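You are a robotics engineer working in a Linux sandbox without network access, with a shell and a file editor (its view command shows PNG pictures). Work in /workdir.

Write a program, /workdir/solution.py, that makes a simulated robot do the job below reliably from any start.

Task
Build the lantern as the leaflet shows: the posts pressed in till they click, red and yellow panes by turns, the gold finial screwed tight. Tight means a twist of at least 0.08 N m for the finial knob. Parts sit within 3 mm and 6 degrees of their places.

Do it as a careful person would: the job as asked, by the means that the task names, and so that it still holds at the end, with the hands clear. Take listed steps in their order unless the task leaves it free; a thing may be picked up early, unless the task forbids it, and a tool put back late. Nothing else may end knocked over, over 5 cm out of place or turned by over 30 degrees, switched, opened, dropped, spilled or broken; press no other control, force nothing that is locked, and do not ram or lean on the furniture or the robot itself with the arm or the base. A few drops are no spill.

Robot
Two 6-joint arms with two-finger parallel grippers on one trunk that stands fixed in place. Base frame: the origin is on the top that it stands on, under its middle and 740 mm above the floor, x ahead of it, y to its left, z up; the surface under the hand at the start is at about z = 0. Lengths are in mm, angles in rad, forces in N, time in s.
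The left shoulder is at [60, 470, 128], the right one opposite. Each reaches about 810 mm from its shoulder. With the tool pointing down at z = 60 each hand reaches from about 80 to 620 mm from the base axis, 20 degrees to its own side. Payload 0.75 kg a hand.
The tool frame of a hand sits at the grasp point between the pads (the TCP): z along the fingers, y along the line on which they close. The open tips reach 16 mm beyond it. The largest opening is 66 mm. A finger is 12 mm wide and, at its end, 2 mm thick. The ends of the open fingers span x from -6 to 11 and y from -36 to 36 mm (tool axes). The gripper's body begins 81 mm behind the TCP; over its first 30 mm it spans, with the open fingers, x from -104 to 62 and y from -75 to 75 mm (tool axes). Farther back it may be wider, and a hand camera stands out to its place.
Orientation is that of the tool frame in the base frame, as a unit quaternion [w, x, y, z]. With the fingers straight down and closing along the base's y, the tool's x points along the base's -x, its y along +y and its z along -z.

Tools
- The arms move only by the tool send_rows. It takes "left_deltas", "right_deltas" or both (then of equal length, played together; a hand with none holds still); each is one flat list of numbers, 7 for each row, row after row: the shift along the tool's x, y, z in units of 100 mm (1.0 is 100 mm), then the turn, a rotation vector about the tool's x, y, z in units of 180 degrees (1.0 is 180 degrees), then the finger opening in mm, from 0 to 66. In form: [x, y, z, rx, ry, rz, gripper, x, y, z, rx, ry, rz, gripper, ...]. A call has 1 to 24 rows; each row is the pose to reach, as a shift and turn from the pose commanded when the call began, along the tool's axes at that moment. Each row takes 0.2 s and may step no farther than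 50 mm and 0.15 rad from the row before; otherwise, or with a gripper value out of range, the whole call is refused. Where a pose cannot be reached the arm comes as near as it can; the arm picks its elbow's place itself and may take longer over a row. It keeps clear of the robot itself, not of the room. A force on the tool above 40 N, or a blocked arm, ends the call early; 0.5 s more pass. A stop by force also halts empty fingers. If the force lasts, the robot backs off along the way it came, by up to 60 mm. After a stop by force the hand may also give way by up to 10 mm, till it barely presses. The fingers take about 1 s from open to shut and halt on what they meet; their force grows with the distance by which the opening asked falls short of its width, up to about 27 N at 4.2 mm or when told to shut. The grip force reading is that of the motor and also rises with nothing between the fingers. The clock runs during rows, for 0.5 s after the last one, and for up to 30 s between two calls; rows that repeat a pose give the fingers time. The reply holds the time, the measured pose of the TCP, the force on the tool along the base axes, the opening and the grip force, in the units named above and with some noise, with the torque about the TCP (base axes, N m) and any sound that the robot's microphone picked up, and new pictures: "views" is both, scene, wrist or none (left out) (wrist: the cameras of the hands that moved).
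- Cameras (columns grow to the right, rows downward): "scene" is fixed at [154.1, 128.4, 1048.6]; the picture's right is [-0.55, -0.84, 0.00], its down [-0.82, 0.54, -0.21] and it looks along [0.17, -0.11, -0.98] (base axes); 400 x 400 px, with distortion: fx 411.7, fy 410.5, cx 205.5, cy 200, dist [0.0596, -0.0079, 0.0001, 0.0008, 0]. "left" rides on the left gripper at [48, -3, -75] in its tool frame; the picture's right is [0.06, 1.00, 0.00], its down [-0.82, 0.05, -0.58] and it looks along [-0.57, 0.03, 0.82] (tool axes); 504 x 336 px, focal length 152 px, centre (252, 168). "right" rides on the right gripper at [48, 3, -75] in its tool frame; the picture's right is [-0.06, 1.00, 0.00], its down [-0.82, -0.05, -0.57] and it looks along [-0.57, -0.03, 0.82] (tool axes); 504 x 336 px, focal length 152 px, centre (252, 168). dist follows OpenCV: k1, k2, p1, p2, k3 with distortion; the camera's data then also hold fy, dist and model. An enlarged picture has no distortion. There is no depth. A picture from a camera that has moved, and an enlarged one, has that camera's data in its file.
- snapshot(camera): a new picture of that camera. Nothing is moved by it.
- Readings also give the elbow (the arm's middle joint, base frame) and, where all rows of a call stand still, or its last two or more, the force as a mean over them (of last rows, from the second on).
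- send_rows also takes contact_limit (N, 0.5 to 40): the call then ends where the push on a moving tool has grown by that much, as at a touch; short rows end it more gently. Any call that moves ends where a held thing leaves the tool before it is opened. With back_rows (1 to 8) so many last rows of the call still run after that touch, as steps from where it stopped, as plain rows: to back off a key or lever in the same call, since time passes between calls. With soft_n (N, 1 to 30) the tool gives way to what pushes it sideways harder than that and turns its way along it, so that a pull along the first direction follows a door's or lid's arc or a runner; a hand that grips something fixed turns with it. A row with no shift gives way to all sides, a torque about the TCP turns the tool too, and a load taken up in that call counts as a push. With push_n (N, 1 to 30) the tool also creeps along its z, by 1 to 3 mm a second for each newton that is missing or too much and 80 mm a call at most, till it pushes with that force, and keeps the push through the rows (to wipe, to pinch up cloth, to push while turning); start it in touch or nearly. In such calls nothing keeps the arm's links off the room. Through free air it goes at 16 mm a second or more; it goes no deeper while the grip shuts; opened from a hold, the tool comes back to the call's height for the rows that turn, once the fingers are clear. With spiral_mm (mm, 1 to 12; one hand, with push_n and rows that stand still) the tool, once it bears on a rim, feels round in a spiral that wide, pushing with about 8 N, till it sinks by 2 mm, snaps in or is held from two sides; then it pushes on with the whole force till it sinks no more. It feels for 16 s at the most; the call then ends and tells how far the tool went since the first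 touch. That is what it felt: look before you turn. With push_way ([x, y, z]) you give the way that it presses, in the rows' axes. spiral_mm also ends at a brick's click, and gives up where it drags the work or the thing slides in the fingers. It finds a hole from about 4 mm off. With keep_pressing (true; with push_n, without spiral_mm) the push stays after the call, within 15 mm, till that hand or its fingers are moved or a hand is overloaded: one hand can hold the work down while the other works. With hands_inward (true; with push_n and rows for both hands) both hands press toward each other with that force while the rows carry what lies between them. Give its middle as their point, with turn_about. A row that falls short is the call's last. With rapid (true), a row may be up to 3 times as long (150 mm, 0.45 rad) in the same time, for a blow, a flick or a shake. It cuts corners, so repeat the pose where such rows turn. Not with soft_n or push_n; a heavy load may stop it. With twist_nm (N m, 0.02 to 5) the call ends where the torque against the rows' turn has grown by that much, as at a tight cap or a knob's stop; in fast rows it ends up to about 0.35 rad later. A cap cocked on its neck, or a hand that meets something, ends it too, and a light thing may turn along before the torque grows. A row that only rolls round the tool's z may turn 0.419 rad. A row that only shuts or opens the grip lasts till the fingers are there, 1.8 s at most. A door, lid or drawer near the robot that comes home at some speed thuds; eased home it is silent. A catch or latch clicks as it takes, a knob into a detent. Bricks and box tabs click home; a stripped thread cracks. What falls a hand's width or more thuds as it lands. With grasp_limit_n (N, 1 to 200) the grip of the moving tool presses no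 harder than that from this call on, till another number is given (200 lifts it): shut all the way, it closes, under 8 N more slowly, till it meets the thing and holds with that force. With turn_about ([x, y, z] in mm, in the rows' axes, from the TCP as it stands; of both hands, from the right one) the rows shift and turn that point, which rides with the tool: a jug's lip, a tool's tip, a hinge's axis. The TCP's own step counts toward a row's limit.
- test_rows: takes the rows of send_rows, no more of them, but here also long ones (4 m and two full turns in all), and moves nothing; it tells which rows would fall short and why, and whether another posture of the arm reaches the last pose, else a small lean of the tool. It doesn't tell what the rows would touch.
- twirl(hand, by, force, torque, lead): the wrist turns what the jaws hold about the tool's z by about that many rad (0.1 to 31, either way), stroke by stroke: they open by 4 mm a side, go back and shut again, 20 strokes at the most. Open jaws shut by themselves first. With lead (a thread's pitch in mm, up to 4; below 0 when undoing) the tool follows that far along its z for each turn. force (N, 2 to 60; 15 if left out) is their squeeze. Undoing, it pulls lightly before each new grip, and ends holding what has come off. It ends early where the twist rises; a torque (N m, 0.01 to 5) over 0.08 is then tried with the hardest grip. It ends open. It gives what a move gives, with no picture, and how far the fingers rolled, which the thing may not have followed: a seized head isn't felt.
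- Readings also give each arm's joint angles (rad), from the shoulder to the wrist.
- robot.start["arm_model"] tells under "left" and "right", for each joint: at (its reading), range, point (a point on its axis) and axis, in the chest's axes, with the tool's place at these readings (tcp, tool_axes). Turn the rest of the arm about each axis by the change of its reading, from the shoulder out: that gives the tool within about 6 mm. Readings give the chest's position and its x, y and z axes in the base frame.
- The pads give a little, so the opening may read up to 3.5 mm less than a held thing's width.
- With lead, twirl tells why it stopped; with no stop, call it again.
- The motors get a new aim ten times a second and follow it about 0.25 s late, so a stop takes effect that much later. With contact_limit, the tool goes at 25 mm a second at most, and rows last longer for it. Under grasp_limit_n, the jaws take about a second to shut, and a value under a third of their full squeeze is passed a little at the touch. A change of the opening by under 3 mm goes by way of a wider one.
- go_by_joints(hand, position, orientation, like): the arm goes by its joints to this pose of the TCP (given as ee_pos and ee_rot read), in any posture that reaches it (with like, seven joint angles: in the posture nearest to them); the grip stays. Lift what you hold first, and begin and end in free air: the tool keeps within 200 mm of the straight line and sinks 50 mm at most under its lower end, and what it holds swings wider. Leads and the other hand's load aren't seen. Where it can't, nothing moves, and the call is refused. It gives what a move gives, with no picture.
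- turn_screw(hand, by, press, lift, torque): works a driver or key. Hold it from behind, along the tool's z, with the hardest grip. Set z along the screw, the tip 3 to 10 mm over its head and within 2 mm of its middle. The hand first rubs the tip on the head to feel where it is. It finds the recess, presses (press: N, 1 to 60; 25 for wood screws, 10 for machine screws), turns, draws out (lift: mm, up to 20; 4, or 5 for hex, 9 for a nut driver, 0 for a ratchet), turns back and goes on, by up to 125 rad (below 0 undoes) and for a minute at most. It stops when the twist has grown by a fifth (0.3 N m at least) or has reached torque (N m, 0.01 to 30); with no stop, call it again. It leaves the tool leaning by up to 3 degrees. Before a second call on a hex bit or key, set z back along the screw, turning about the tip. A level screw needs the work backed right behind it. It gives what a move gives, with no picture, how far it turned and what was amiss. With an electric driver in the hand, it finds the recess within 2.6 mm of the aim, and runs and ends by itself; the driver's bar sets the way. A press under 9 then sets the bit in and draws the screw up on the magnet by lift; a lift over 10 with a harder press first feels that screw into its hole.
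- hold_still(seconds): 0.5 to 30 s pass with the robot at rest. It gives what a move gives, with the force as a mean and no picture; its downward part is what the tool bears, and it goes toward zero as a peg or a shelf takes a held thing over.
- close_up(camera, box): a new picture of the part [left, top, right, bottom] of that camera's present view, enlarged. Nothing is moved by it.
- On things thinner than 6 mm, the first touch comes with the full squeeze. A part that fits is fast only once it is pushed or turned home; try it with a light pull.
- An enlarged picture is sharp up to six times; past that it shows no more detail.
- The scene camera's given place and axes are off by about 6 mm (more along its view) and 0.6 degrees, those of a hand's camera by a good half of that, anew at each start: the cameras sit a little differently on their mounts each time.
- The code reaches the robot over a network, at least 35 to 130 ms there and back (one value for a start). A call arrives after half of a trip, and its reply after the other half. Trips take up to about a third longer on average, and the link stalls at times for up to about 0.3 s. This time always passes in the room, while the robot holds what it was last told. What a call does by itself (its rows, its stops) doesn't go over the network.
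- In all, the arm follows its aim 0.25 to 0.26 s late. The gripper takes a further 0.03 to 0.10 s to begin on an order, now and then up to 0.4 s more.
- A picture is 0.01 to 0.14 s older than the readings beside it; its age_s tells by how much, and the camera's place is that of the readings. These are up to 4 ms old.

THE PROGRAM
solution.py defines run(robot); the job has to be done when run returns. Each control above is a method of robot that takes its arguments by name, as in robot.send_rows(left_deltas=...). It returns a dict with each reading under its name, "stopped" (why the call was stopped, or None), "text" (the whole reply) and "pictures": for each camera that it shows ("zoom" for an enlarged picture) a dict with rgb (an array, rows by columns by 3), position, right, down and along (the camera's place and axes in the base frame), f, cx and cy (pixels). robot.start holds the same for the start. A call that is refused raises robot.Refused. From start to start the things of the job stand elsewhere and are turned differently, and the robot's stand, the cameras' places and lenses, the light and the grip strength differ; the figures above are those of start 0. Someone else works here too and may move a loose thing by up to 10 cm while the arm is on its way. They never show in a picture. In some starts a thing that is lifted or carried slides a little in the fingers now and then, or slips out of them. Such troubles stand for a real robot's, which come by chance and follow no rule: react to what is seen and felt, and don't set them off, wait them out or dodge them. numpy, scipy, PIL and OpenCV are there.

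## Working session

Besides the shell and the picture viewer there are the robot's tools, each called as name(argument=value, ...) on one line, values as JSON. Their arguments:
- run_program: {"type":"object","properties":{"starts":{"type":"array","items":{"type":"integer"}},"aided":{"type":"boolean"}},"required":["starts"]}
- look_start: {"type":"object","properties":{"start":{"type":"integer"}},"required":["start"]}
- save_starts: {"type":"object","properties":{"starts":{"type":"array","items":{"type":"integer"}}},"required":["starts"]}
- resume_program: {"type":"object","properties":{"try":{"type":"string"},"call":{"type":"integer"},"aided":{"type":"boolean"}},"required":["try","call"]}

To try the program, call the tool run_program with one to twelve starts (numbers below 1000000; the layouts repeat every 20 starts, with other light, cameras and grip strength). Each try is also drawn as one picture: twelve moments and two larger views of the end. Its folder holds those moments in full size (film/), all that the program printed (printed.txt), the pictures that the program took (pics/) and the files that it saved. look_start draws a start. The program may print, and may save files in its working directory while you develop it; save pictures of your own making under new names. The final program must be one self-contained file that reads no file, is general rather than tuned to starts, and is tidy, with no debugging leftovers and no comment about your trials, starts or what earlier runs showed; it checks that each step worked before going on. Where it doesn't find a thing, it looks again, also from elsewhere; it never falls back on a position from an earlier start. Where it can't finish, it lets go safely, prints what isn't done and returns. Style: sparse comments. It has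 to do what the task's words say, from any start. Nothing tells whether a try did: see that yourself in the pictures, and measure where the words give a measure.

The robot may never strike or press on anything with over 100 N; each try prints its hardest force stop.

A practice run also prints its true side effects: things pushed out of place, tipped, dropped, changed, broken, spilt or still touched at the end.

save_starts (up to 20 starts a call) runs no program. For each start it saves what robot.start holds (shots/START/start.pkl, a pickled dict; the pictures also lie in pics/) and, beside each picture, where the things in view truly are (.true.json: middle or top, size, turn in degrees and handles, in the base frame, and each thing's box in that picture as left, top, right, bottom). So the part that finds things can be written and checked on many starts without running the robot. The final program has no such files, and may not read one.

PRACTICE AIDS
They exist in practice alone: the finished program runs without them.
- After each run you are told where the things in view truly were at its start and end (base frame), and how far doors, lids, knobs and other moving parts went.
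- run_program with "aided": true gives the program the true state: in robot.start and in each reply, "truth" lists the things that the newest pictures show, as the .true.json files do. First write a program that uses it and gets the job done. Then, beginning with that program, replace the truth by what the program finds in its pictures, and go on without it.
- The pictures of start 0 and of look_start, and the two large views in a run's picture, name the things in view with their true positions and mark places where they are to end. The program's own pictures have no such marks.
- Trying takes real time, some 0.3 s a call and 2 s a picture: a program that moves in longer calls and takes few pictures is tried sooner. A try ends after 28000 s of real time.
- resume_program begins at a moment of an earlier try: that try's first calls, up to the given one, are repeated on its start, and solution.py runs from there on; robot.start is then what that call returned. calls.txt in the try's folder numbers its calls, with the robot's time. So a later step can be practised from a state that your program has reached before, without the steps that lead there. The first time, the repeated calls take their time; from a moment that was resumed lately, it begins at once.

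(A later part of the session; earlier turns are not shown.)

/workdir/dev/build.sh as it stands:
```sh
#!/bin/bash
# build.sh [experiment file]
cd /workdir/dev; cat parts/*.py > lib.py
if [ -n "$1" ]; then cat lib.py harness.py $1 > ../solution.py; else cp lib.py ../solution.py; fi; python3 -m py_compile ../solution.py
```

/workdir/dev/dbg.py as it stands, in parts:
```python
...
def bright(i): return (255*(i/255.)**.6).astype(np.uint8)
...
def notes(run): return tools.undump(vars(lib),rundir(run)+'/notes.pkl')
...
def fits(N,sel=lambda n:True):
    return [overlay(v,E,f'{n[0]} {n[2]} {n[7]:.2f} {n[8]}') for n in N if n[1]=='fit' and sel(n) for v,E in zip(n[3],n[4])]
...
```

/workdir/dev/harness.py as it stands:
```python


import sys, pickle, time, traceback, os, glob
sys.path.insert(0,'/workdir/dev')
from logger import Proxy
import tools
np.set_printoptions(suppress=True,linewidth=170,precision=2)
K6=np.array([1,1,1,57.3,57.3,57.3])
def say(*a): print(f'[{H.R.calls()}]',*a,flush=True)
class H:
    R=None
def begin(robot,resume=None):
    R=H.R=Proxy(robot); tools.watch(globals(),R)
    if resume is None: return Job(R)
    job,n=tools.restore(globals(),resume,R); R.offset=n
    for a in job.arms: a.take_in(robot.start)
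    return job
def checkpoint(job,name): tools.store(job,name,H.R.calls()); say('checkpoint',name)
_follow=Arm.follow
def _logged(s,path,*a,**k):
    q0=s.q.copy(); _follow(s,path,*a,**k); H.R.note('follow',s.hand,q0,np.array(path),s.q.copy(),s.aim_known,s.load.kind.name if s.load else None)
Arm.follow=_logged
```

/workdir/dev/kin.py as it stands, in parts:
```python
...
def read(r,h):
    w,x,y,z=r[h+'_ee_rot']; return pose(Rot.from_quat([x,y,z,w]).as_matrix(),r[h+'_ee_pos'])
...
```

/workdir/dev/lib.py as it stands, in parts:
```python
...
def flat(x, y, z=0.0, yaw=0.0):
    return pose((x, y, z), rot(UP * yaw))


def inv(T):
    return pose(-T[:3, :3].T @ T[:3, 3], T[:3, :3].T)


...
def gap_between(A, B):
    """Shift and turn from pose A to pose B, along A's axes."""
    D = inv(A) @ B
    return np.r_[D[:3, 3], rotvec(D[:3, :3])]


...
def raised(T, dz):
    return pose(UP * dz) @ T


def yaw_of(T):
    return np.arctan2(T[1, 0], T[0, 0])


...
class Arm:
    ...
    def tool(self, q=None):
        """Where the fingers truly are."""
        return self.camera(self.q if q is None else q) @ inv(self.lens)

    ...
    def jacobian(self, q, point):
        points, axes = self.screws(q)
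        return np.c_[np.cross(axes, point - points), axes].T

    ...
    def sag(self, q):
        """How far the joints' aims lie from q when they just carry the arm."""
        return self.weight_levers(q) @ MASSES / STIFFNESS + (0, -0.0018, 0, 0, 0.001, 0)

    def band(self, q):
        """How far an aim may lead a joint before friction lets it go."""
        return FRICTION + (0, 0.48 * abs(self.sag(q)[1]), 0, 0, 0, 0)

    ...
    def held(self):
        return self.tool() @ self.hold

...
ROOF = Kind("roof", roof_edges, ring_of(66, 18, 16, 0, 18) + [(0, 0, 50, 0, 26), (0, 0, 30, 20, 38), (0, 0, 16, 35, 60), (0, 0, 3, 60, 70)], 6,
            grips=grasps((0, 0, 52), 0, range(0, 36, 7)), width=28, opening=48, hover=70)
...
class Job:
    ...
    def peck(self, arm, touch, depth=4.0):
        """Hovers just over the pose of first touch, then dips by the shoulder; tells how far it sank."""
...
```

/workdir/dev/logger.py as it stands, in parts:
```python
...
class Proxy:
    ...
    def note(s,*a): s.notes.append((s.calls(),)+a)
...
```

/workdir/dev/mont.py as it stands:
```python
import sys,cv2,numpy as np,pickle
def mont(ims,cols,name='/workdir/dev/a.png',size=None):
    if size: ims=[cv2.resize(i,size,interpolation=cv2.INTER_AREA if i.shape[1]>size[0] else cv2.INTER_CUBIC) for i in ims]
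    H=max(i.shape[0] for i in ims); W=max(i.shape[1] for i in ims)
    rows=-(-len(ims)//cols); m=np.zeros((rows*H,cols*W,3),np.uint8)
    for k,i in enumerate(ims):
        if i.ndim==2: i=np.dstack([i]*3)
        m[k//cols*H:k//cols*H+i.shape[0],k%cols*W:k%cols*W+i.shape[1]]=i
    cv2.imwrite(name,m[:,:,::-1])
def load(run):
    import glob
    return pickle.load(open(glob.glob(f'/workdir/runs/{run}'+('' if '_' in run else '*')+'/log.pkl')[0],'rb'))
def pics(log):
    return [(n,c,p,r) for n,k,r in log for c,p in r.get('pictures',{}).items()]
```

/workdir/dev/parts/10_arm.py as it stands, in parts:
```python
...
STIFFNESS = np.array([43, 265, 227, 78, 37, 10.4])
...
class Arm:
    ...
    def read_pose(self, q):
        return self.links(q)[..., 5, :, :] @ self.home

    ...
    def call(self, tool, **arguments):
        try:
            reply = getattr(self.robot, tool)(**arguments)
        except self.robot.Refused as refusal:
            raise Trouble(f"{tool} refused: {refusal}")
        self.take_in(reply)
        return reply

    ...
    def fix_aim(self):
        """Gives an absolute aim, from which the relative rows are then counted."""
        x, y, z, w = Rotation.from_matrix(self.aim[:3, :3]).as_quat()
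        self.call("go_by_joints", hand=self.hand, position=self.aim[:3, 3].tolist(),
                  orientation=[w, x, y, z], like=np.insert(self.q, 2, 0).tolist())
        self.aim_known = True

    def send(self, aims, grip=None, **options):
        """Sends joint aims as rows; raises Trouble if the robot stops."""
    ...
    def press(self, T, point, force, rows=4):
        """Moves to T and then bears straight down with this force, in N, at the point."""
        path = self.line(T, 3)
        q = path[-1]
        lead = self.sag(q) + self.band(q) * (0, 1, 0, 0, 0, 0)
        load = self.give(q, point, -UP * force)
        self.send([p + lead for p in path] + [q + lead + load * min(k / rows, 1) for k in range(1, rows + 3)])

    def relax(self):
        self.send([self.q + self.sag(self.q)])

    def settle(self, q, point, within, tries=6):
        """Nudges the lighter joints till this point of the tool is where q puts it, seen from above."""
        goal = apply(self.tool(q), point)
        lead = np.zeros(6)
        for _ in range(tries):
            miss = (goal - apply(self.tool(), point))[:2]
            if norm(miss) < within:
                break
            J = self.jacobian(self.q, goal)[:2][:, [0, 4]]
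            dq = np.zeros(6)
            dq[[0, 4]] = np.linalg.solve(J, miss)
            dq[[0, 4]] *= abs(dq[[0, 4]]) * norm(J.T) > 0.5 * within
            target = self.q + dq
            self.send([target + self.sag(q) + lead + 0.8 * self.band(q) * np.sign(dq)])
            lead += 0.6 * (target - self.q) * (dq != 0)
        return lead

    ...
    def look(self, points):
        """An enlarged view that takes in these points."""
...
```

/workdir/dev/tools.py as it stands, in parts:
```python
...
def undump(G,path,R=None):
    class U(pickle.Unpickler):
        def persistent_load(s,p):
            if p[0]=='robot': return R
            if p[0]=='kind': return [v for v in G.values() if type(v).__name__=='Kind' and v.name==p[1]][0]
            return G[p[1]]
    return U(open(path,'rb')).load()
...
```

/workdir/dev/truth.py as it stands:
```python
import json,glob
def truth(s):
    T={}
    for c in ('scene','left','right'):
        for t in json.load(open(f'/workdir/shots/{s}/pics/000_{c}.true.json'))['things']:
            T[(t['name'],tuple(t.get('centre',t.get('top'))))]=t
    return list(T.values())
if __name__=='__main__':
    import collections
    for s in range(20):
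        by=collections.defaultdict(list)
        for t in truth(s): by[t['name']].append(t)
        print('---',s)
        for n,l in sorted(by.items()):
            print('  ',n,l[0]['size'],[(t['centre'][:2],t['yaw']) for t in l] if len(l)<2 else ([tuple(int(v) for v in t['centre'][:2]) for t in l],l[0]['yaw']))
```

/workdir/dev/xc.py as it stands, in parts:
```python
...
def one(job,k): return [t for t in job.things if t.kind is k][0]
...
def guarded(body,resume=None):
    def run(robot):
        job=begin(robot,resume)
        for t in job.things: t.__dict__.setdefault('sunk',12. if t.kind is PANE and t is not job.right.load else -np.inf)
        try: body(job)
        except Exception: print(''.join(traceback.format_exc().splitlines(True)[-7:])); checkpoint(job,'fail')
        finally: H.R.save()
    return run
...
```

resume_program(try="020_start0", call=418)

```text
start 0: the program ran to its end; ended at 866 s after 75 calls; force stops 1, the hardest at 46 N; side effects: none; picture: runs/021_start0/film.png
truly, at the start (base frame, mm): electric candle middle [451.0, -21.0, 36.0], turned -78.0 degrees; red pane middle [397.0, -265.0, 71.0], turned -86.0 degrees; red pane middle [438.0, -262.0, 71.0], turned -86.0 degrees; yellow pane middle [443.0, -342.0, 71.0], turned -86.0 degrees; red pane middle [483.0, -260.0, 71.0], turned -86.0 degrees; yellow pane middle [488.0, -339.0, 71.0], turned -86.0 degrees; lantern frame middle [191.0, 188.0, 7.0], turned -35.0 degrees; lantern roof middle [187.0, -296.0, 35.0], turned 13.0 degrees; lantern post middle [404.0, 239.0, 79.0], turned 110.0 degrees; lantern post middle [422.0, 190.0, 79.0], turned 110.0 degrees; lantern post middle [440.0, 142.0, 79.0], turned 110.0 degrees; lantern post middle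 [453.0, 257.0, 79.0], turned 110.0 degrees; lantern post middle [471.0, 208.0, 79.0], turned 110.0 degrees; lantern post middle [489.0, 160.0, 79.0], turned 110.0 degrees; finial knob middle [326.0, -220.0, 22.0], turned 84.0 degrees; post holder middle [447.0, 199.0, 9.0], turned -70.0 degrees
truly, at the end (base frame, mm): red pane middle [317.0, -16.0, 84.0], turned -30.0 degrees; yellow pane middle [256.0, -19.0, 84.0], turned -151.0 degrees; red pane middle [230.0, -69.0, 84.0], turned -90.0 degrees; yellow pane middle [256.0, -120.0, 84.0], turned -30.0 degrees; lantern frame middle [286.0, -69.0, 159.0], turned -30.0 degrees; lantern roof middle [286.0, -69.0, 192.0], turned 30.0 degrees; lantern post middle [345.0, -36.0, 92.0], turned 89.0 degrees; lantern post middle [226.0, -103.0, 92.0], turned 59.0 degrees; lantern post middle [286.0, -2.0, 92.0], turned 89.0 degrees; lantern post middle [227.0, -35.0, 92.0], turned 75.0 degrees; finial knob middle [464.0, 28.0, 14.0], turned -136.0 degrees; lantern base middle [286.0, -70.0, 15.0], turned -90.0 degrees; post holder middle [447.0, 199.0, 9.0], turned -70.0 degrees; small yellow cup middle [350.0, 372.0, 30.0], turned -65.0 degrees; pane holder middle [443.0, -302.0, 9.0], turned -86.0 degrees; front stop middle [264.0, 400.0, 30.0], turned -90.0 degrees
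.66 -2.07  0.74 -0.44  0.03] [-0.32 -0.64  1.11 -0.11 -0.1  -0.04] 0.76 25.6
[457] hold [ 0.51 -0.18 -0.07 -0.03 -0.97 -0.02] 0.24
[458] roof [ 0.27 -0.49 -0.04 -0.15  0.08 -0.05] 0.806282722513089 191
[459] checkpoint finial
[461] peck [-0.3 -0.3  4.4] [ 1.5  0.8 10.   0.8  0.4  0.2]
[467] peck [-0.3  0.7 19. ] [ 5.1 -0.8 10.   1.4  1.1  0. ]
[473] peck [-0.1  0.9 22.4] [ 6.8 -0.6  9.9  1.2  1.1  0.1]
[479] peck [-0.2 -1.4 12.3] [ 2.6 -0.1 10.2  1.4  0.7  0.1]
[485] peck [-0.   1.1 17.7] [ 6.9 -0.1 10.   1.5  0.7  0.2]
[487] press [ 5.3  0.  10.   0.1 -1.7  0.2] 
[489] checkpoint onstud
time: 864.1
left_ee_pos: [232.3, 68.5, 225.4]
left_ee_rot: [0.45, 0.435, 0.711, -0.32]
left_contact_force: [0.1, 0.0, -0.3]
left_mean force: [-0.01, -0.18, -0.11]
left_torque: [-0.01, 0.01, 0.02]
left_finger_gap: 45.4
left_grasp_force: 0.1
left_joint angles: [1.162, -0.253, 0.0, 2.272, -0.126, -0.047, 0.192]
left_elbow: [52.8, 486.1, 432.9]
right_ee_pos: [282.1, -53.9, 264.3]
right_ee_rot: [-0.016, 0.818, 0.575, 0.019]
right_contact_force: [1.6, 1.6, 1.2]
right_mean force: [0.79, 1.69, 1.58]
right_torque: [-0.18, 0.18, 0.03]
right_finger_gap: 0.0
right_grasp_force: 0.1
right_joint angles: [1.075, 0.408, 0.0, 0.878, 0.012, 1.806, 2.995]
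right_elbow: [143.0, -317.0, 380.1]
chest position: [-0.0, 0.1, 128.0]
chest axes: [[1.0, 0.0, 0.0], [0.0, 1.0, 0.0], [0.0, 0.0, 1.0]]
heard: thud
stops so far: 1, the hardest at 46 N
fingers rolled: 2.793
strokes: 2
stopped: the grip shut on nothing
[490] [ 11.3  -0.   15.9   1.2   1.9 176.2] thud
time: 866.3
left_ee_pos: [232.3, 68.5, 225.4]
left_ee_rot: [0.45, 0.435, 0.711, -0.32]
left_contact_force: [0.7, 0.3, -1.2]
left_mean force: [0.19, -0.06, -0.14]
left_torque: [0.01, 0.0, 0.01]
left_finger_gap: 45.4
left_grasp_force: 0.1
left_joint angles: [1.162, -0.253, 0.0, 2.272, -0.126, -0.047, 0.192]
left_elbow: [52.8, 486.1, 432.9]
right_ee_pos: [282.1, -53.9, 264.3]
right_ee_rot: [-0.017, 0.818, 0.575, 0.019]
right_contact_force: [1.2, 0.9, 1.4]
right_mean force: [1.05, 1.58, 1.3]
right_torque: [-0.14, 0.15, 0.04]
right_finger_gap: 0.0
right_grasp_force: 0.2
right_joint angles: [1.075, 0.408, 0.0, 0.878, 0.012, 1.806, 2.995]
right_elbow: [143.0, -317.0, 380.1]
chest position: [-0.0, 0.1, 128.0]
chest axes: [[1.0, 0.0, 0.0], [0.0, 1.0, 0.0], [0.0, 0.0, 1.0]]
stops so far: 1, the hardest at 46 N
fingers rolled: 0.0
strokes: 0
stopped: the jaws are shut, and hold nothing
[492] [ 11.3  -0.   15.9   1.2   1.9 176.2] thud
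real time 163 calls 493
```

```bash
cd /workdir/dev; head -14 ../runs/021_start0/printed.txt | cut -c1-150; cat > t1.py <<'E'
from dbg import *
N=notes('021')
ims=[bright(n[3].rgb) for n in N if n[1]=='side']
ims=ims[:5]+ims[8:9]+fits(N)
mont(ims,4,size=(420,280))
E
python3 t1.py
```

```text
[420] frame [-0.56 -1.09 -0.1  -0.18  0.13  0.15] 0.9692307692307692 [280.84 -72.8  151.9 ]
[420] roof cost 0.1 lean 7
[428] hold [ 2.49 -2.21 -2.01 -0.83 -1.05  0.12] [-1.51  1.36  0.25  0.22  0.39 -0.02] 0.85 27.4
[428] checkpoint roof
[431] hold [-0.23 -0.1  -0.06  0.04 -0.09 -0.05] 0.89
[437] peck [-0.3  0.   6.4] [ 0.8 -0.1  5.9  1.8  1.2 -0.1]
[438] press 1 [ 1.8 -0.8  1.1  0.5  0.1 -0.2] 
[439] press 3 [ 1.9 -0.8  1.   0.5  0.  -0.2] 
[444] roof [ 2.86 -0.28  1.31  0.05 -0.31 -0.07] 0.9497206703910615
[444] checkpoint roofed
[444] finial cost 0.8 lean 0
[454] hold [ 1.3   0.66 -2.07  0.74 -0.44  0.03] [-0.32 -0.64  1.11 -0.11 -0.1  -0.04] 0.76 25.6
[457] hold [ 0.51 -0.18 -0.07 -0.03 -0.97 -0.02] 0.24
[458] roof [ 0.27 -0.49 -0.04 -0.15  0.08 -0.05] 0.806282722513089 191
```

View /workdir/dev/a.png

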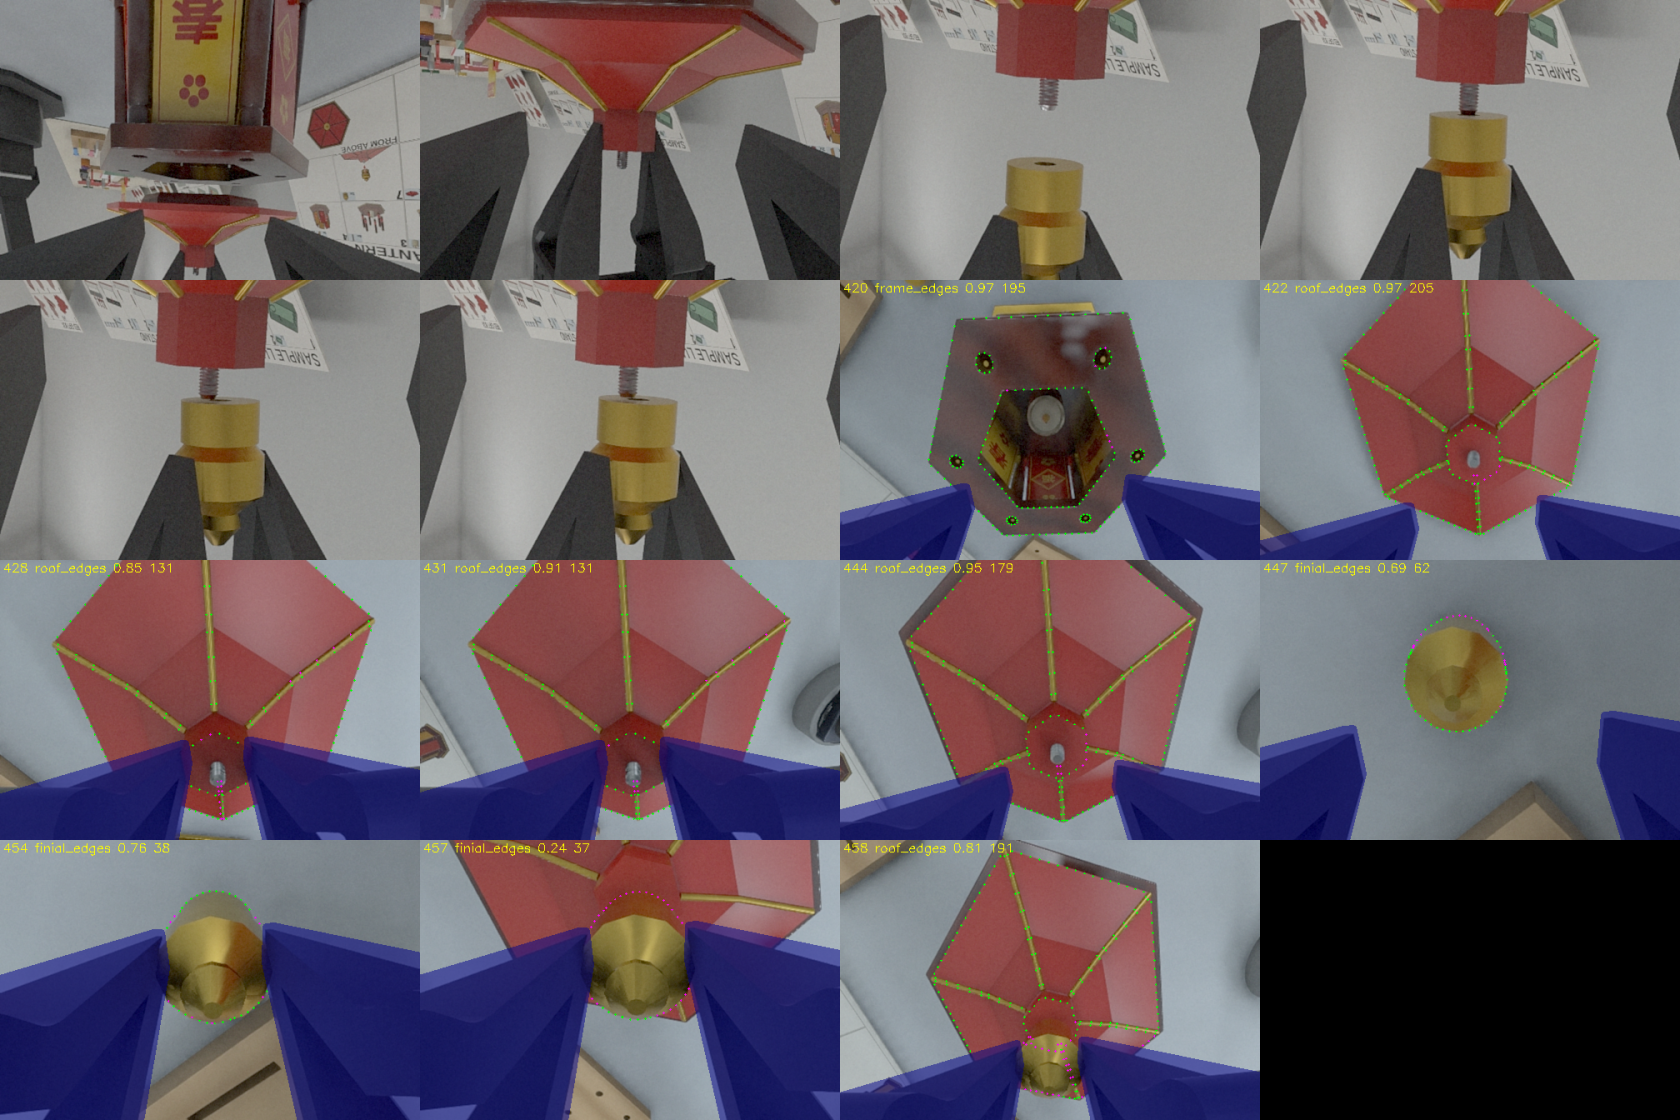

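```bash
cd /workdir/dev; cat > t2.py <<'E'
from dbg import *
N=notes('021'); L=load('021')
job,n0=tools.undump(vars(lib),'/workdir/runs/021_start0/cp_finial.pkl'); b=job.right
for n in N:
    if n[1]=='follow' and 459<n[0]<474:
        _,_,h,q0,path,q1,known,ld=n
        print(n[0],len(path),known,((path[-1]-q0)*1e3).round(0),'err',((q1-path[-1])*1e3).round(1),b.tool(q1)[:3,3].round(1))
for i,(n,k,r) in enumerate(L):
    if 459<i+418<474 and 'right_ee_pos' in r: print(i+418,n,r['right_ee_pos'],r['right_joint angles'],r['right_contact_force'],[l for l in r['text'].splitlines() if 'reach' in l or 'short' in l])
print(b.sag(b.q)*1e3,b.band(b.q)*1e3,b.jacobian(b.q,b.held()[:3,3])[:3].round(0))
E
python3 t2.py
```

```text
460 3 True [  3. -23.  77.  -6. -50.   4.] err [ -2.7   7.8 -10.5   6.1   7.2  -3.7] [281.  -68.1 263.6]
461 3 True [ 0. 23.  0.  0.  0.  0.] err [ -0.6  -1.4 -18.8   5.7  14.    0. ] [281.4 -65.8 259.2]
463 2 True [  3. -29.  29. -12. -21.   4.] err [ -2.6  10.5 -15.8   7.7   7.9  -3.7] [281.1 -67.2 263.9]
467 3 True [ 0. 55.  0.  0.  0.  0.] err [ -2.6  -2.1 -18.4   4.6  15.3   0. ] [284.3 -62.5 259.1]
469 3 True [  8. -67.  90. -19. -59.   4.] err [ -1.3   8.3 -16.1   5.2  11.3  -1.7] [280.6 -68.  265. ]
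473 3 True [ 0. 62.  0.  0.  0.  0.] err [ -0.7  -0.5 -20.9   3.7  15.6  -0. ] [284.4 -60.7 259. ]
460 send_rows: [281.0, -59.6, 262.7] [1.072, 0.414, 0.0, 0.876, 0.01, 1.836, -0.218] [-0.5, -1.7, -4.1] []
461 send_rows: [281.4, -57.3, 258.1] [1.072, 0.435, 0.0, 0.857, 0.016, 1.85, -0.218] [-7.5, -14.6, -8.8] []
463 send_rows: [281.3, -58.5, 262.9] [1.073, 0.415, 0.0, 0.871, 0.012, 1.838, -0.218] [1.8, 1.7, -1.2] []
464 send_rows: [280.1, -60.3, 267.3] [1.072, 0.415, 0.0, 0.855, 0.012, 1.857, -0.218] [-7.0, -12.4, -9.2] []
465 send_rows: [280.3, -58.8, 271.4] [1.072, 0.415, 0.0, 0.843, 0.016, 1.855, -0.218] [-7.1, -13.0, -8.9] []
466 send_rows: [281.1, -59.2, 277.4] [1.07, 0.419, 0.0, 0.815, 0.019, 1.873, -0.218] [1.9, 4.2, 3.6] []
467 send_rows: [284.3, -53.9, 257.9] [1.066, 0.471, 0.0, 0.796, 0.023, 1.888, -0.218] [-1.2, -2.4, 1.6] []
469 send_rows: [280.6, -59.3, 264.1] [1.073, 0.414, 0.0, 0.871, 0.009, 1.841, -0.216] [3.8, 4.3, 1.5] []
470 send_rows: [279.7, -60.5, 269.9] [1.073, 0.414, 0.0, 0.85, 0.014, 1.861, -0.218] [-6.6, -13.1, -9.0] []
471 send_rows: [281.5, -58.2, 275.2] [1.07, 0.419, 0.0, 0.824, 0.017, 1.864, -0.218] [-0.9, -0.8, 0.2] []
472 send_rows: [281.1, -59.1, 280.9] [1.07, 0.419, 0.0, 0.803, 0.017, 1.878, -0.218] [-7.7, -12.8, -10.0] []
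473 send_rows: [284.6, -52.1, 257.8] [1.07, 0.48, 0.0, 0.782, 0.021, 1.894, -0.218] [4.1, 7.8, 9.3] []
[  0.   -18.7   -9.54   0.14  -0.39  -0.02] [ 2.2  14.57  8.3   2.7   2.7   2.  ] [[-400.   55.  -63. -190. -110.  -11.]
 [ 221.  102. -116.  104. -203.    0.]
 [   0. -458. -279.   -3.    5.   -0.]]
```

```bash
cd /workdir/dev; cat > t2.py <<'E'
from dbg import *
job,n0=tools.undump(vars(lib),'/workdir/runs/021_start0/cp_finial.pkl'); b=job.right
for run in('016','018','019','020','021'):
  R=[]
  for n in notes(run):
    if n[1]=='follow' and n[2]=='right' and abs(n[4][-1]-n[3]).max()>.1:
        _,_,h,q0,path,q1,known,ld=n
        R.append(np.r_[n[0],known,q1[2],(q1-path[-1])*1e3,b.tool(q1)[:3,3]-b.tool(path[-1])[:3,3]])
  R=np.array(R)
  for c in np.array_split(R,max(1,len(R)//7)): print(run,c.mean(0).round(1),c[:,3:9].std(0).round(1))
print(R[:,[0,2,4,5,7,9,10,11]].round(1))
for run in('019','020','021'):
  for i,(n,k,r) in enumerate(load(run)):
    t=r.get('text','')
    for l in t.splitlines():
        if not l.startswith(('time','left_','right_','chest','heard','stops so','picture')) and 'close_up' not in n and n!='start': print(run,i,n,l[:200])
E
python3 t2.py
```

```text
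016 [193.2   1.    1.3   0.1   0.7  -4.   -0.8   3.    0.7   0.2  -0.1   0.8] [2.  2.6 7.3 1.  4.5 1.3]
018 [204.    1.    1.2  -0.4   3.3  -8.8   0.1   6.7  -0.5   0.7   0.2   1.1] [1.2 3.  3.9 2.4 4.1 1.6]
019 [244.9   1.    1.4   0.4   4.2  -6.1  -0.4   3.5  -0.3   0.1   0.5  -0.2] [2.9 4.1 3.9 1.7 2.5 1.3]
019 [294.1   1.    1.3   0.5   1.6  -3.9  -1.3  -0.    0.2   0.4   0.6   0.4] [2.5 3.4 6.9 2.2 3.8 1.9]
019 [337.    1.    1.3  -0.6  -0.2  -4.2  -0.5   3.    0.6   0.3  -0.    1.3] [1.  3.8 2.5 1.7 2.3 2.8]
019 [364.2   1.    1.7  -0.5   2.5  -7.9  -1.    3.8  -0.7   1.3   0.4   1.3] [2.9 4.2 4.4 1.9 3.4 2.4]
020 [392.8   1.    2.1   1.    4.8  -8.4   1.3   7.   -0.3   0.2   0.8   1.2] [3.1 4.1 2.3 3.8 3.8 6.2]
021 [439.6   1.    1.6  -0.2   5.3 -12.1   4.6  10.4  -1.5   0.    1.2   1.2] [2.3 4.  3.9 2.6 3.1 4. ]
[[419.    1.3   7.1 -14.1   7.4   0.4   1.6   1.4]
 [421.    2.4   0.6  -9.1  10.    0.    0.8   2.5]
 [423.    2.5   4.2  -8.2  12.4  -0.7   1.    1.1]
 [427.    2.5   0.7  -9.6  13.3  -0.7   1.1   2.4]
 [430.    1.1  12.5 -19.5  14.5   0.3   1.6   0.2]
 [434.    1.2  13.9 -15.8   8.3   1.    2.3  -1.4]
 [443.    1.1   5.8 -12.8   7.7  -0.1   1.2   1.3]
 [446.    1.9   2.4 -10.3  11.7  -0.5   2.1   1.9]
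 [448.    2.    2.6  -6.9   9.8  -0.3   1.    0.7]
 [453.    1.9   2.8  -9.8   5.5   0.9   2.2   1.5]
 [456.    0.8   6.2 -18.2  16.1   0.1  -0.6   2.3]
 [475.    0.9   5.1 -10.5   8.4  -0.3   0.5   0.7]]
019 1 send_rows: right joints allow a turn about the tool's z of: [4.189, -1.745]
019 3 send_rows: right joints allow a turn about the tool's z of: [4.189, -1.745]
019 4 send_rows: right joints allow a turn about the tool's z of: [4.189, -1.745]
019 5 send_rows: right joints allow a turn about the tool's z of: [4.189, -1.745]
019 6 send_rows: right joints allow a turn about the tool's z of: [4.189, -1.745]
019 8 send_rows: right joints allow a turn about the tool's z of: [2.269, -3.665]
019 9 send_rows: right joints allow a turn about the tool's z of: [2.269, -3.665]
019 12 send_rows: right joints allow a turn about the tool's z of: [2.269, -3.665]
019 13 send_rows: right joints allow a turn about the tool's z of: [2.269, -3.665]
019 14 send_rows: right joints allow a turn about the tool's z of: [2.269, -3.665]
019 15 send_rows: right joints allow a turn about the tool's z of: [2.269, -3.665]
019 16 send_rows: right joints allow a turn about the tool's z of: [2.269, -3.665]
019 17 send_rows: right joints allow a turn about the tool's z of: [2.269, -3.665]
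019 18 send_rows: right joints allow a turn about the tool's z of: [2.269, -3.665]
019 19 send_rows: right joints allow a turn about the tool's z of: [2.269, -3.665]
019 20 send_rows: right joints allow a turn about the tool's z of: [2.269, -3.665]
019 21 send_rows: right joints allow a turn about the tool's z of: [2.269, -3.665]
019 22 send_rows: right joints allow a turn about the tool's z of: [2.269, -3.665]
019 23 send_rows: right joints allow a turn about the tool's z of: [2.269, -3.665]
019 24 send_rows: right joints allow a turn about the tool's z of: [2.269, -3.665]
019 25 send_rows: right joints allow a turn about the tool's z of: [2.269, -3.665]
019 26 send_rows: right joints allow a turn about the tool's z of: [2.269, -3.665]
019 27 send_rows: right joints allow a turn about the tool's z of: [2.269, -3.665]
019 28 send_rows: right joints allow a turn about the tool's z of: [2.269, -3.665]
019 29 send_rows: right joints allow a turn about the tool's z of: [2.269, -3.665]
019 30 send_rows: right joints allow a turn about the tool's z of: [2.269, -3.665]
019 31 send_rows: right joints allow a turn about the tool's z of: [2.269, -3.665]
019 32 send_rows: right joints allow a turn about the tool's z of: [2.269, -3.665]
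019 33 send_rows: right joints allow a turn about the tool's z of: [2.269, -3.665]
019 34 send_rows: right joints allow a turn about the tool's z of: [2.269, -3.665]
019 35 send_rows: right joints allow a turn about the tool's z of: [2.269, -3.665]
019 36 send_rows: right joints allow a turn about the tool's z of: [2.269, -3.665]
019 37 send_rows: right joints allow a turn about the tool's z of: [2.269, -3.665]
019 38 send_rows: right joints allow a turn about the tool's z of: [2.269, -3.665]
019 39 send_rows: right joints allow a turn about the tool's z of: [2.269, -3.665]
019 40 send_rows: right joints allow a turn about the tool's z of: [2.269, -3.665]
019 41 send_rows: right joints allow a turn about the tool's z of: [2.269, -3.665]
019 42 send_rows: right joints allow a turn about the tool's z of: [2.269, -3.665]
019 43 send_rows: right joints allow a turn about the tool's z of: [2.269, -3.665]
019 44 send_rows: right joints allow a turn about the tool's z of: [2.269, -3.665]
019 45 send_rows: right joints allow a turn about the tool's z of: [2.269, -3.665]
019 46 send_rows: right joints allow a turn about the tool's z of: [2.269, -3.665]
019 47 send_rows: right joints allow a turn about the tool's z of: [2.269, -3.665]
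019 48 send_rows: right joints allow a turn about the tool's z of: [2.269, -3.665]
019 49 send_rows: right joints allow a turn about the tool's z of: [2.269, -3.665]
019 50 send_rows: right joints allow a turn about the tool's z of: [2.269, -3.665]
019 51 send_rows: right joints allow a turn about the tool's z of: [2.269, -3.665]
019 52 send_rows: right joints allow a turn about the tool's z of: [2.967, -2.967]
019 54 send_rows: right joints allow a turn about the tool's z of: [4.189, -1.745]
019 56 send_rows: right joints allow a turn about the tool's z of: [4.189, -1.745]
019 57 send_rows: right joints allow a turn about the tool's z of: [4.189, -1.745]
019 58 send_rows: right joints allow a turn about the tool's z of: [4.189, -1.745]
019 59 send_rows: right joints allow a turn about the tool's z of: [4.189, -1.745]
019 60 send_rows: right joints allow a turn about the tool's z of: [4.189, -1.745]
019 61 send_rows: right joints allow a turn about the tool's z of: [4.189, -1.745]
019 62 send_rows: right joints allow a turn about the tool's z of: [4.189, -1.745]
019 64 send_rows: right joints allow a turn about the tool's z of: [3.665, -2.443]
019 67 send_rows: right joints allow a turn about the tool's z of: [3.491, -2.443]
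019 68 send_rows: right joints allow a turn about the tool's z of: [3.491, -2.443]
019 69 send_rows: right joints allow a turn about the tool's z of: [3.491, -2.443]
019 70 send_rows: right joints allow a turn about the tool's z of: [3.491, -2.443]
019 71 send_rows: right joints allow a turn about the tool's z of: [3.491, -2.443]
019 72 send_rows: right joints allow a turn about the tool's z of: [3.491, -2.443]
019 73 send_rows: right joints allow a turn about the tool's z of: [3.491, -2.443]
019 74 send_rows: right joints allow a turn about the tool's z of: [3.491, -2.443]
019 75 send_rows: right joints allow a turn about the tool's z of: [3.491, -2.443]
019 76 send_rows: right joints allow a turn about the tool's z of: [3.491, -2.443]
019 77 send_rows: right joints allow a turn about the tool's z of: [2.967, -2.967]
019 79 send_rows: right joints allow a turn about the tool's z of: [4.014, -1.92]
019 81 send_rows: right joints allow a turn about the tool's z of: [4.014, -1.92]
019 82 send_rows: right joints allow a turn about the tool's z of: [4.014, -1.92]
019 83 send_rows: right joints allow a turn about the tool's z of: [4.014, -1.92]
019 84 send_rows: right joints allow a turn about the tool's z of: [4.014, -1.92]
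019 85 send_rows: right joints allow a turn about the tool's z of: [4.014, -1.92]
019 87 send_rows: right joints allow a turn about the tool's z of: [3.316, -2.618]
019 88 send_rows: right joints allow a turn about the tool's z of: [3.316, -2.618]
019 91 send_rows: right joints allow a turn about the tool's z of: [3.316, -2.618]
019 92 send_rows: right joints allow a turn about the tool's z of: [3.316, -2.618]
019 93 send_rows: right joints allow a turn about the tool's z of: [3.316, -2.618]
019 94 send_rows: right joints allow a turn about the tool's z of: [3.316, -2.618]
019 95 send_rows: right joints allow a turn about the tool's z of: [3.316, -2.618]
019 96 send_rows: right joints allow a turn about the tool's z of: [3.316, -2.618]
019 97 send_rows: right joints allow a turn about the tool's z of: [3.316, -2.618]
019 98 send_rows: right joints allow a turn about the tool's z of: [3.316, -2.618]
019 99 send_rows: right joints allow a turn about the tool's z of: [3.316, -2.618]
019 100 send_rows: right joints allow a turn about the tool's z of: [3.316, -2.618]
019 101 send_rows: right joints allow a turn about the tool's z of: [3.316, -2.618]
019 102 send_rows: right joints allow a turn about the tool's z of: [3.316, -2.618]
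019 103 send_rows: right joints allow a turn about the tool's z of: [3.316, -2.618]
019 104 send_rows: right joints allow a turn about the tool's z of: [3.316, -2.618]
019 105 send_rows: right joints allow a turn about the tool's z of: [3.316, -2.618]
019 106 send_rows: right joints allow a turn about the tool's z of: [3.316, -2.618]
019 107 send_rows: right joints allow a turn about the tool's z of: [3.316, -2.618]
019 108 send_rows: right joints allow a turn about the tool's z of: [3.316, -2.618]
019 109 send_rows: right joints allow a turn about the tool's z of: [3.316, -2.618]
019 110 send_rows: right joints allow a turn about the tool's z of: [3.316, -2.618]
019 111 send_rows: right joints allow a turn about the tool's z of: [3.316, -2.618]
019 112 send_rows: right joints allow a turn about the tool's z of: [3.316, -2.618]
019 113 send_rows: right joints allow a turn about the tool's z of: [3.316, -2.618]
019 114 send_rows: right joints allow a turn about the tool's z of: [3.316, -2.618]
019 115 send_rows: right joints allow a turn about the tool's z of: [3.316, -2.618]
019 116 send_rows: right joints allow a turn about the tool's z of: [2.967, -2.967]
019 118 send_rows: right joints allow a turn about the tool's z of: [4.189, -1.92]
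019 120 send_rows: right joints allow a turn about the tool's z of: [4.189, -1.92]
019 121 send_rows: right joints allow a turn about the tool's z of: [4.189, -1.92]
019 122 send_rows: right joints allow a turn about the tool's z of: [4.189, -1.92]
019 123 send_rows: right joints allow a turn about the tool's z of: [4.189, -1.92]
019 125 send_rows: right joints allow a turn about the tool's z of: [2.618, -3.316]
019 128 send_rows: right joints allow a turn about the tool's z of: [2.618, -3.491]
019 129 send_rows: right joints allow a turn about the tool's z of: [2.618, -3.491]
019 130 send_rows: right joints allow a turn about the tool's z of: [2.618, -3.491]
019 131 send_rows: right joints allow a turn about the tool's z of: [2.618, -3.491]
019 132 send_rows: right joints allow a turn about the tool's z of: [2.618, -3.491]
019 133 send_rows: right joints allow a turn about the tool's z of: [2.618, -3.491]
019 134 send_rows: right joints allow a turn about the tool's z of: [2.618, -3.491]
019 135 send_rows: right joints allow a turn about the tool's z of: [2.967, -2.967]
019 137 send_rows: right joints allow a turn about the tool's z of: [4.363, -1.745]
019 139 send_rows: right joints allow a turn about the tool's z of: [4.363, -1.745]
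019 140 send_rows: right joints allow a turn about the tool's z of: [4.363, -1.745]
019 141 send_rows: right joints allow a turn about the tool's z of: [4.363, -1.745]
019 142 send_rows: right joints allow a turn about the tool's z of: [4.363, -1.745]
019 143 send_rows: right joints allow a turn about the tool's z of: [4.363, -1.745]
019 145 send_rows: right joints allow a turn about the tool's z of: [4.538, -1.571]
019 148 send_rows: right joints allow a turn about the tool's z of: [4.538, -1.396]
019 149 send_rows: right joints allow a turn about the tool's z of: [4.538, -1.396]
019 150 send_rows: right joints allow a turn about the tool's z of: [4.538, -1.396]
019 151 send_rows: right joints allow a turn about the tool's z of: [4.538, -1.396]
019 152 send_rows: right joints allow a turn about the tool's z of: [4.538, -1.396]
019 153 send_rows: right joints allow a turn about the tool's z of: [4.538, -1.396]
019 154 send_rows: right joints allow a turn about the tool's z of: [4.538, -1.396]
019 155 send_rows: right joints allow a turn about the tool's z of: [4.538, -1.396]
019 156 send_rows: right joints allow a turn about the tool's z of: [4.538, -1.396]
019 157 send_rows: right joints allow a turn about the tool's z of: [4.538, -1.396]
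019 158 send_rows: right joints allow a turn about the tool's z of: [2.967, -2.967]
019 160 send_rows: right joints allow a turn about the tool's z of: [2.967, -2.967]
019 161 send_rows: right joints allow a turn about the tool's z of: [2.967, -2.967]
019 163 send_rows: right joints allow a turn about the tool's z of: [2.967, -2.967]
019 164 send_rows: left joints allow a turn about the tool's z of: [2.618, -3.316]
019 166 send_rows: left joints allow a turn about the tool's z of: [2.618, -3.316]
019 166 send_rows: stopped in row 9 (left hand): the force on the tool passed its limit at 46 N (the readings are from after the stop); the commanded pose is now the measured one
020 1 send_rows: left joints allow a turn about the tool's z of: [2.618, -3.316]
020 3 send_rows: right joints allow a turn about the tool's z of: [2.967, -2.967]
020 4 send_rows: right joints allow a turn about the tool's z of: [2.967, -2.967]
020 6 send_rows: right joints allow a turn about the tool's z of: [4.887, -1.047]
020 8 send_rows: right joints allow a turn about the tool's z of: [2.443, -3.491]
020 9 send_rows: right joints allow a turn about the tool's z of: [1.047, -4.887]
020 11 send_rows: right joints allow a turn about the tool's z of: [2.967, -2.967]
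020 12 send_rows: left joints allow a turn about the tool's z of: [3.142, -2.793]
020 14 send_rows: left joints allow a turn about the tool's z of: [3.316, -2.793]
020 15 send_rows: left joints allow a turn about the tool's z of: [3.316, -2.793]
020 16 send_rows: left joints allow a turn about the tool's z of: [3.316, -2.793]
020 17 send_rows: left joints allow a turn about the tool's z of: [3.142, -2.793]
020 19 send_rows: left joints allow a turn about the tool's z of: [3.665, -2.443]
020 20 send_rows: left joints allow a turn about the tool's z of: [3.665, -2.443]
020 23 send_rows: right joints allow a turn about the tool's z of: [5.236, -0.698]
020 24 send_rows: right joints allow a turn about the tool's z of: [5.236, -0.698]
020 26 send_rows: left joints allow a turn about the tool's z of: [3.665, -2.269]
020 27 send_rows: left joints allow a turn about the tool's z of: [3.665, -2.269]
020 28 send_rows: left joints allow a turn about the tool's z of: [3.665, -2.269]
020 29 send_rows: left joints allow a turn about the tool's z of: [3.665, -2.269]
020 30 send_rows: left joints allow a turn about the tool's z of: [3.665, -2.269]
020 32 send_rows: left joints allow a turn about the tool's z of: [3.665, -2.443]
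020 33 send_rows: left joints allow a turn about the tool's z of: [3.665, -2.443]
020 34 send_rows: left joints allow a turn about the tool's z of: [3.665, -2.443]
020 35 send_rows: left joints allow a turn about the tool's z of: [2.967, -2.967]
020 39 send_rows: left joints allow a turn about the tool's z of: [2.967, -2.967]
020 40 send_rows: right joints allow a turn about the tool's z of: [2.967, -2.967]
020 41 send_rows: right joints allow a turn about the tool's z of: [2.967, -2.967]
021 1 send_rows: right joints allow a turn about the tool's z of: [2.967, -2.967]
021 3 send_rows: right joints allow a turn about the tool's z of: [3.316, -2.618]
021 5 send_rows: right joints allow a turn about the tool's z of: [3.316, -2.618]
021 6 send_rows: right joints allow a turn about the tool's z of: [3.316, -2.618]
021 7 send_rows: right joints allow a turn about the tool's z of: [3.316, -2.618]
021 8 send_rows: right joints allow a turn about the tool's z of: [3.316, -2.618]
021 9 send_rows: right joints allow a turn about the tool's z of: [3.316, -2.618]
021 11 send_rows: right joints allow a turn about the tool's z of: [3.491, -2.443]
021 12 send_rows: right joints allow a turn about the tool's z of: [3.491, -2.443]
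021 14 send_rows: left joints allow a turn about the tool's z of: [3.491, -3.142]
021 16 send_rows: right joints allow a turn about the tool's z of: [3.491, -2.443]
021 17 send_rows: right joints allow a turn about the tool's z of: [3.491, -2.443]
021 18 send_rows: right joints allow a turn about the tool's z of: [3.491, -2.443]
021 19 send_rows: right joints allow a turn about the tool's z of: [3.491, -2.443]
021 20 send_rows: right joints allow a turn about the tool's z of: [3.491, -2.443]
021 21 send_rows: right joints allow a turn about the tool's z of: [3.491, -2.443]
021 23 send_rows: right joints allow a turn about the tool's z of: [3.491, -2.443]
021 24 send_rows: right joints allow a turn about the tool's z of: [3.491, -2.443]
021 25 send_rows: right joints allow a turn about the tool's z of: [3.491, -2.443]
021 27 send_rows: right joints allow a turn about the tool's z of: [1.571, -4.363]
021 28 send_rows: right joints allow a turn about the tool's z of: [1.571, -4.363]
021 30 send_rows: right joints allow a turn about the tool's z of: [1.571, -4.363]
021 31 send_rows: right joints allow a turn about the tool's z of: [1.571, -4.363]
021 32 send_rows: right joints allow a turn about the tool's z of: [1.571, -4.363]
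021 33 send_rows: right joints allow a turn about the tool's z of: [1.571, -4.363]
021 34 send_rows: right joints allow a turn about the tool's z of: [1.571, -4.363]
021 35 send_rows: right joints allow a turn about the tool's z of: [1.571, -4.363]
021 37 send_rows: right joints allow a turn about the tool's z of: [3.142, -2.793]
021 38 send_rows: right joints allow a turn about the tool's z of: [3.142, -2.793]
021 42 send_rows: right joints allow a turn about the tool's z of: [3.142, -2.793]
021 43 send_rows: right joints allow a turn about the tool's z of: [3.142, -2.793]
021 45 send_rows: right joints allow a turn about the tool's z of: [3.142, -2.793]
021 46 send_rows: right joints allow a turn about the tool's z of: [3.142, -2.793]
021 47 send_rows: right joints allow a turn about the tool's z of: [3.142, -2.793]
021 48 send_rows: right joints allow a turn about the tool's z of: [3.142, -2.793]
021 49 send_rows: right joints allow a turn about the tool's z of: [3.142, -2.793]
021 51 send_rows: right joints allow a turn about the tool's z of: [3.142, -2.793]
021 52 send_rows: right joints allow a turn about the tool's z of: [3.142, -2.793]
021 53 send_rows: right joints allow a turn about the tool's z of: [3.142, -2.793]
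021 54 send_rows: right joints allow a turn about the tool's z of: [3.142, -2.793]
021 55 send_rows: right joints allow a turn about the tool's z of: [3.142, -2.793]
021 57 send_rows: right joints allow a turn about the tool's z of: [3.142, -2.793]
021 58 send_rows: right joints allow a turn about the tool's z of: [3.142, -2.793]
021 59 send_rows: right joints allow a turn about the tool's z of: [3.142, -2.793]
021 60 send_rows: right joints allow a turn about the tool's z of: [3.142, -2.793]
021 61 send_rows: right joints allow a turn about the tool's z of: [3.142, -2.793]
021 63 send_rows: right joints allow a turn about the tool's z of: [3.142, -2.793]
021 64 send_rows: right joints allow a turn about the tool's z of: [3.142, -2.793]
021 65 send_rows: right joints allow a turn about the tool's z of: [3.142, -2.793]
021 66 send_rows: right joints allow a turn about the tool's z of: [3.142, -2.793]
021 67 send_rows: right joints allow a turn about the tool's z of: [3.142, -2.793]
021 69 send_rows: right joints allow a turn about the tool's z of: [3.142, -2.793]
021 71 send_rows: right joints allow a turn about the tool's z of: [3.142, -2.793]
021 72 twirl: fingers rolled: 2.793
021 72 twirl: strokes: 2
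021 72 twirl: stopped: the grip shut on nothing
021 74 twirl: fingers rolled: 0.0
021 74 twirl: strokes: 0
021 74 twirl: stopped: the jaws are shut, and hold nothing
```

```bash
cd /workdir/dev; python3 - <<'E'
p='parts/10_arm.py'; s=open(p).read()
s=s.replace('''            target = self.q + dq
            self.send([target + self.sag(q) + lead + 0.8 * self.band(q) * np.sign(dq)])
''','''            target = np.where([1, 0, 0, 0, 1, 0], self.q + dq, rest)
            self.send([target + self.sag(q) + lead + 0.8 * self.band(q) * np.sign(dq)])
''').replace("        lead = np.zeros(6)\n","        lead, rest = np.zeros(6), self.q\n")
open(p,'w').write(s)
E
cat > b12.py <<'E'
def leads(b,r):
    w=np.r_[r.get('right_mean force',r['right_contact_force']),np.array(r['right_torque'])*1000]
    return -(b.jacobian(b.q,b.read_pose(b.q)[:3,3]).T@w)/STIFFNESS
def body(job):
    a,b=job.arms
    ro=one(job,ROOF); R=flat(*ro.T[:3,3],0); t=b.load
    P=flat(*raised(R,60)[:3,3],yaw_of(b.held())); tip=lambda: (gap_between(flat(*P[:3,3]),flat(*b.held()[:3,3]))[:3]).round(1)
    q0=b.q.copy()
    for k in range(6):
        if k==3: b.fix_aim()
        b.send([q0+b.sag(q0)]*3); say(((b.q-q0)*1e3).round(1),'lead',leads(b,H.R.log[-1][2]).round(1))
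    side=lambda tag: H.R.note('side',tag,a.look(P[:3,3]+np.array([(0,0,-3),(0,0,25),(14,0,0),(-14,0,0)])),P[:3,3],b.held())
    for j in range(8):
        d=job.peck(b,raised(P,10),6); say('peck',job.hovered.round(1),tip()); side('peck')
        if d>1: break
    else: return
    b.heard=''
    b.press(P@inv(b.hold),b.hold[:3,3],0.5); say('press',tip(),b.heard); side('pressed'); b.relax(); checkpoint(job,'onstud')
    for j in range(3):
        r=b.call('twirl',hand='right',by=6.3,force=15,torque=0.12,lead=1.0); print(r['text'].splitlines()[-4:]); say(tip(),b.heard); side('twirled')
run=guarded(body,'/workdir/runs/021_start0/cp_finial.pkl')
E
cat xc.py b12.py > x12.py; ./build.sh x12.py
```

```text
(no output)
```

resume_program(try="021_start0", call=459)

```text
start 0: the program ran to its end; ended at 946 s after 22 calls; force stops 0; side effects: lantern finial is still touched; picture: runs/022_start0/film.png
truly, at the start (base frame, mm): electric candle middle [451.0, -21.0, 36.0], turned -78.0 degrees; red pane middle [397.0, -265.0, 71.0], turned -86.0 degrees; red pane middle [438.0, -262.0, 71.0], turned -86.0 degrees; yellow pane middle [443.0, -342.0, 71.0], turned -86.0 degrees; red pane middle [483.0, -260.0, 71.0], turned -86.0 degrees; yellow pane middle [488.0, -339.0, 71.0], turned -86.0 degrees; lantern frame middle [191.0, 188.0, 7.0], turned -35.0 degrees; lantern roof middle [187.0, -296.0, 35.0], turned 13.0 degrees; lantern post middle [404.0, 239.0, 79.0], turned 110.0 degrees; lantern post middle [422.0, 190.0, 79.0], turned 110.0 degrees; lantern post middle [440.0, 142.0, 79.0], turned 110.0 degrees; lantern post middle [453.0, 257.0, 79.0], turned 110.0 degrees; lantern post middle [471.0, 208.0, 79.0], turned 110.0 degrees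; lantern post middle [489.0, 160.0, 79.0], turned 110.0 degrees; finial knob middle [326.0, -220.0, 22.0], turned 84.0 degrees; post holder middle [447.0, 199.0, 9.0], turned -70.0 degrees
truly, at the end (base frame, mm): red pane middle [317.0, -16.0, 84.0], turned -30.0 degrees; yellow pane middle [256.0, -19.0, 84.0], turned -151.0 degrees; red pane middle [314.0, -121.0, 84.0], turned -150.0 degrees; lantern frame middle [285.0, -71.0, 159.0], turned -30.0 degrees; lantern roof middle [285.0, -71.0, 192.0], turned 29.0 degrees; lantern post middle [345.0, -36.0, 92.0], turned 89.0 degrees; lantern post middle [286.0, -2.0, 92.0], turned 89.0 degrees; lantern post middle [227.0, -35.0, 92.0], turned 75.0 degrees; finial knob middle [285.0, -71.0, 243.0], turned 36.0 degrees; lantern base middle [286.0, -70.0, 15.0], turned -90.0 degrees; post holder middle [447.0, 199.0, 9.0], turned -70.0 degrees; pane holder middle [443.0, -302.0, 9.0], turned -86.0 degrees; small yellow cup middle [350.0, 372.0, 30.0], turned -65.0 degrees; front stop middle [264.0, 400.0, 30.0], turned -90.0 degrees; yellow price ticket middle [216.0, 400.0, 23.0], turned -90.0 degrees; lantern leaflet middle [652.0, -98.0, 133.0], turned -94.0 degrees
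[460] [  0.5   0.5 -19.4   4.2  12.3  -0. ] lead [ -0.4  -8.  -18.4   1.5 -79.8  -3.4]
[461] [  0.5   0.3 -19.5   4.2  12.3  -0. ] lead [ -5.7  -7.1 -17.6   0.5 -78.7  -3.3]
[462] [  0.4   0.9 -20.9   4.2  12.5  -0. ] lead [ -2.   -7.1 -16.5   1.  -71.4  -4.3]
[464] [  0.    1.2 -17.9   4.    9.    0. ] lead [-3.8  5.   9.5 -1.8 35.1  1.5]
[465] [  0.    1.5 -17.7   4.    9.1   0. ] lead [-3.8  5.2  8.8 -1.7 30.  -1.3]
[466] [ -0.1   1.  -16.3   4.    8.7  -0. ] lead [-0.9  3.9  7.4 -1.2 26.8 -0.4]
[471] peck [-1.3 -1.6  7.2] [ 0.7 -0.4  6.8]
[473] press [ 0.8 -0.2  6. ] 
[475] checkpoint onstud
['stops so far: 1, the hardest at 46 N', 'fingers rolled: 2.845', 'strokes: 5', 'stopped: the arm has no room for the strokes']
[476] [-1.   0.3  5.8] 
['chest axes: [[1.0, 0.0, 0.0], [0.0, 1.0, 0.0], [0.0, 0.0, 1.0]]', 'stops so far: 1, the hardest at 46 N', 'fingers rolled: 6.301', 'strokes: 4']
[478] [-1.7  2.   5.3] 
['stops so far: 1, the hardest at 46 N', 'fingers rolled: 0.052', 'strokes: 3', 'stopped: the arm has no room for the strokes']
[480] [0.8 1.4 7.3] 
real time 260 calls 481
```

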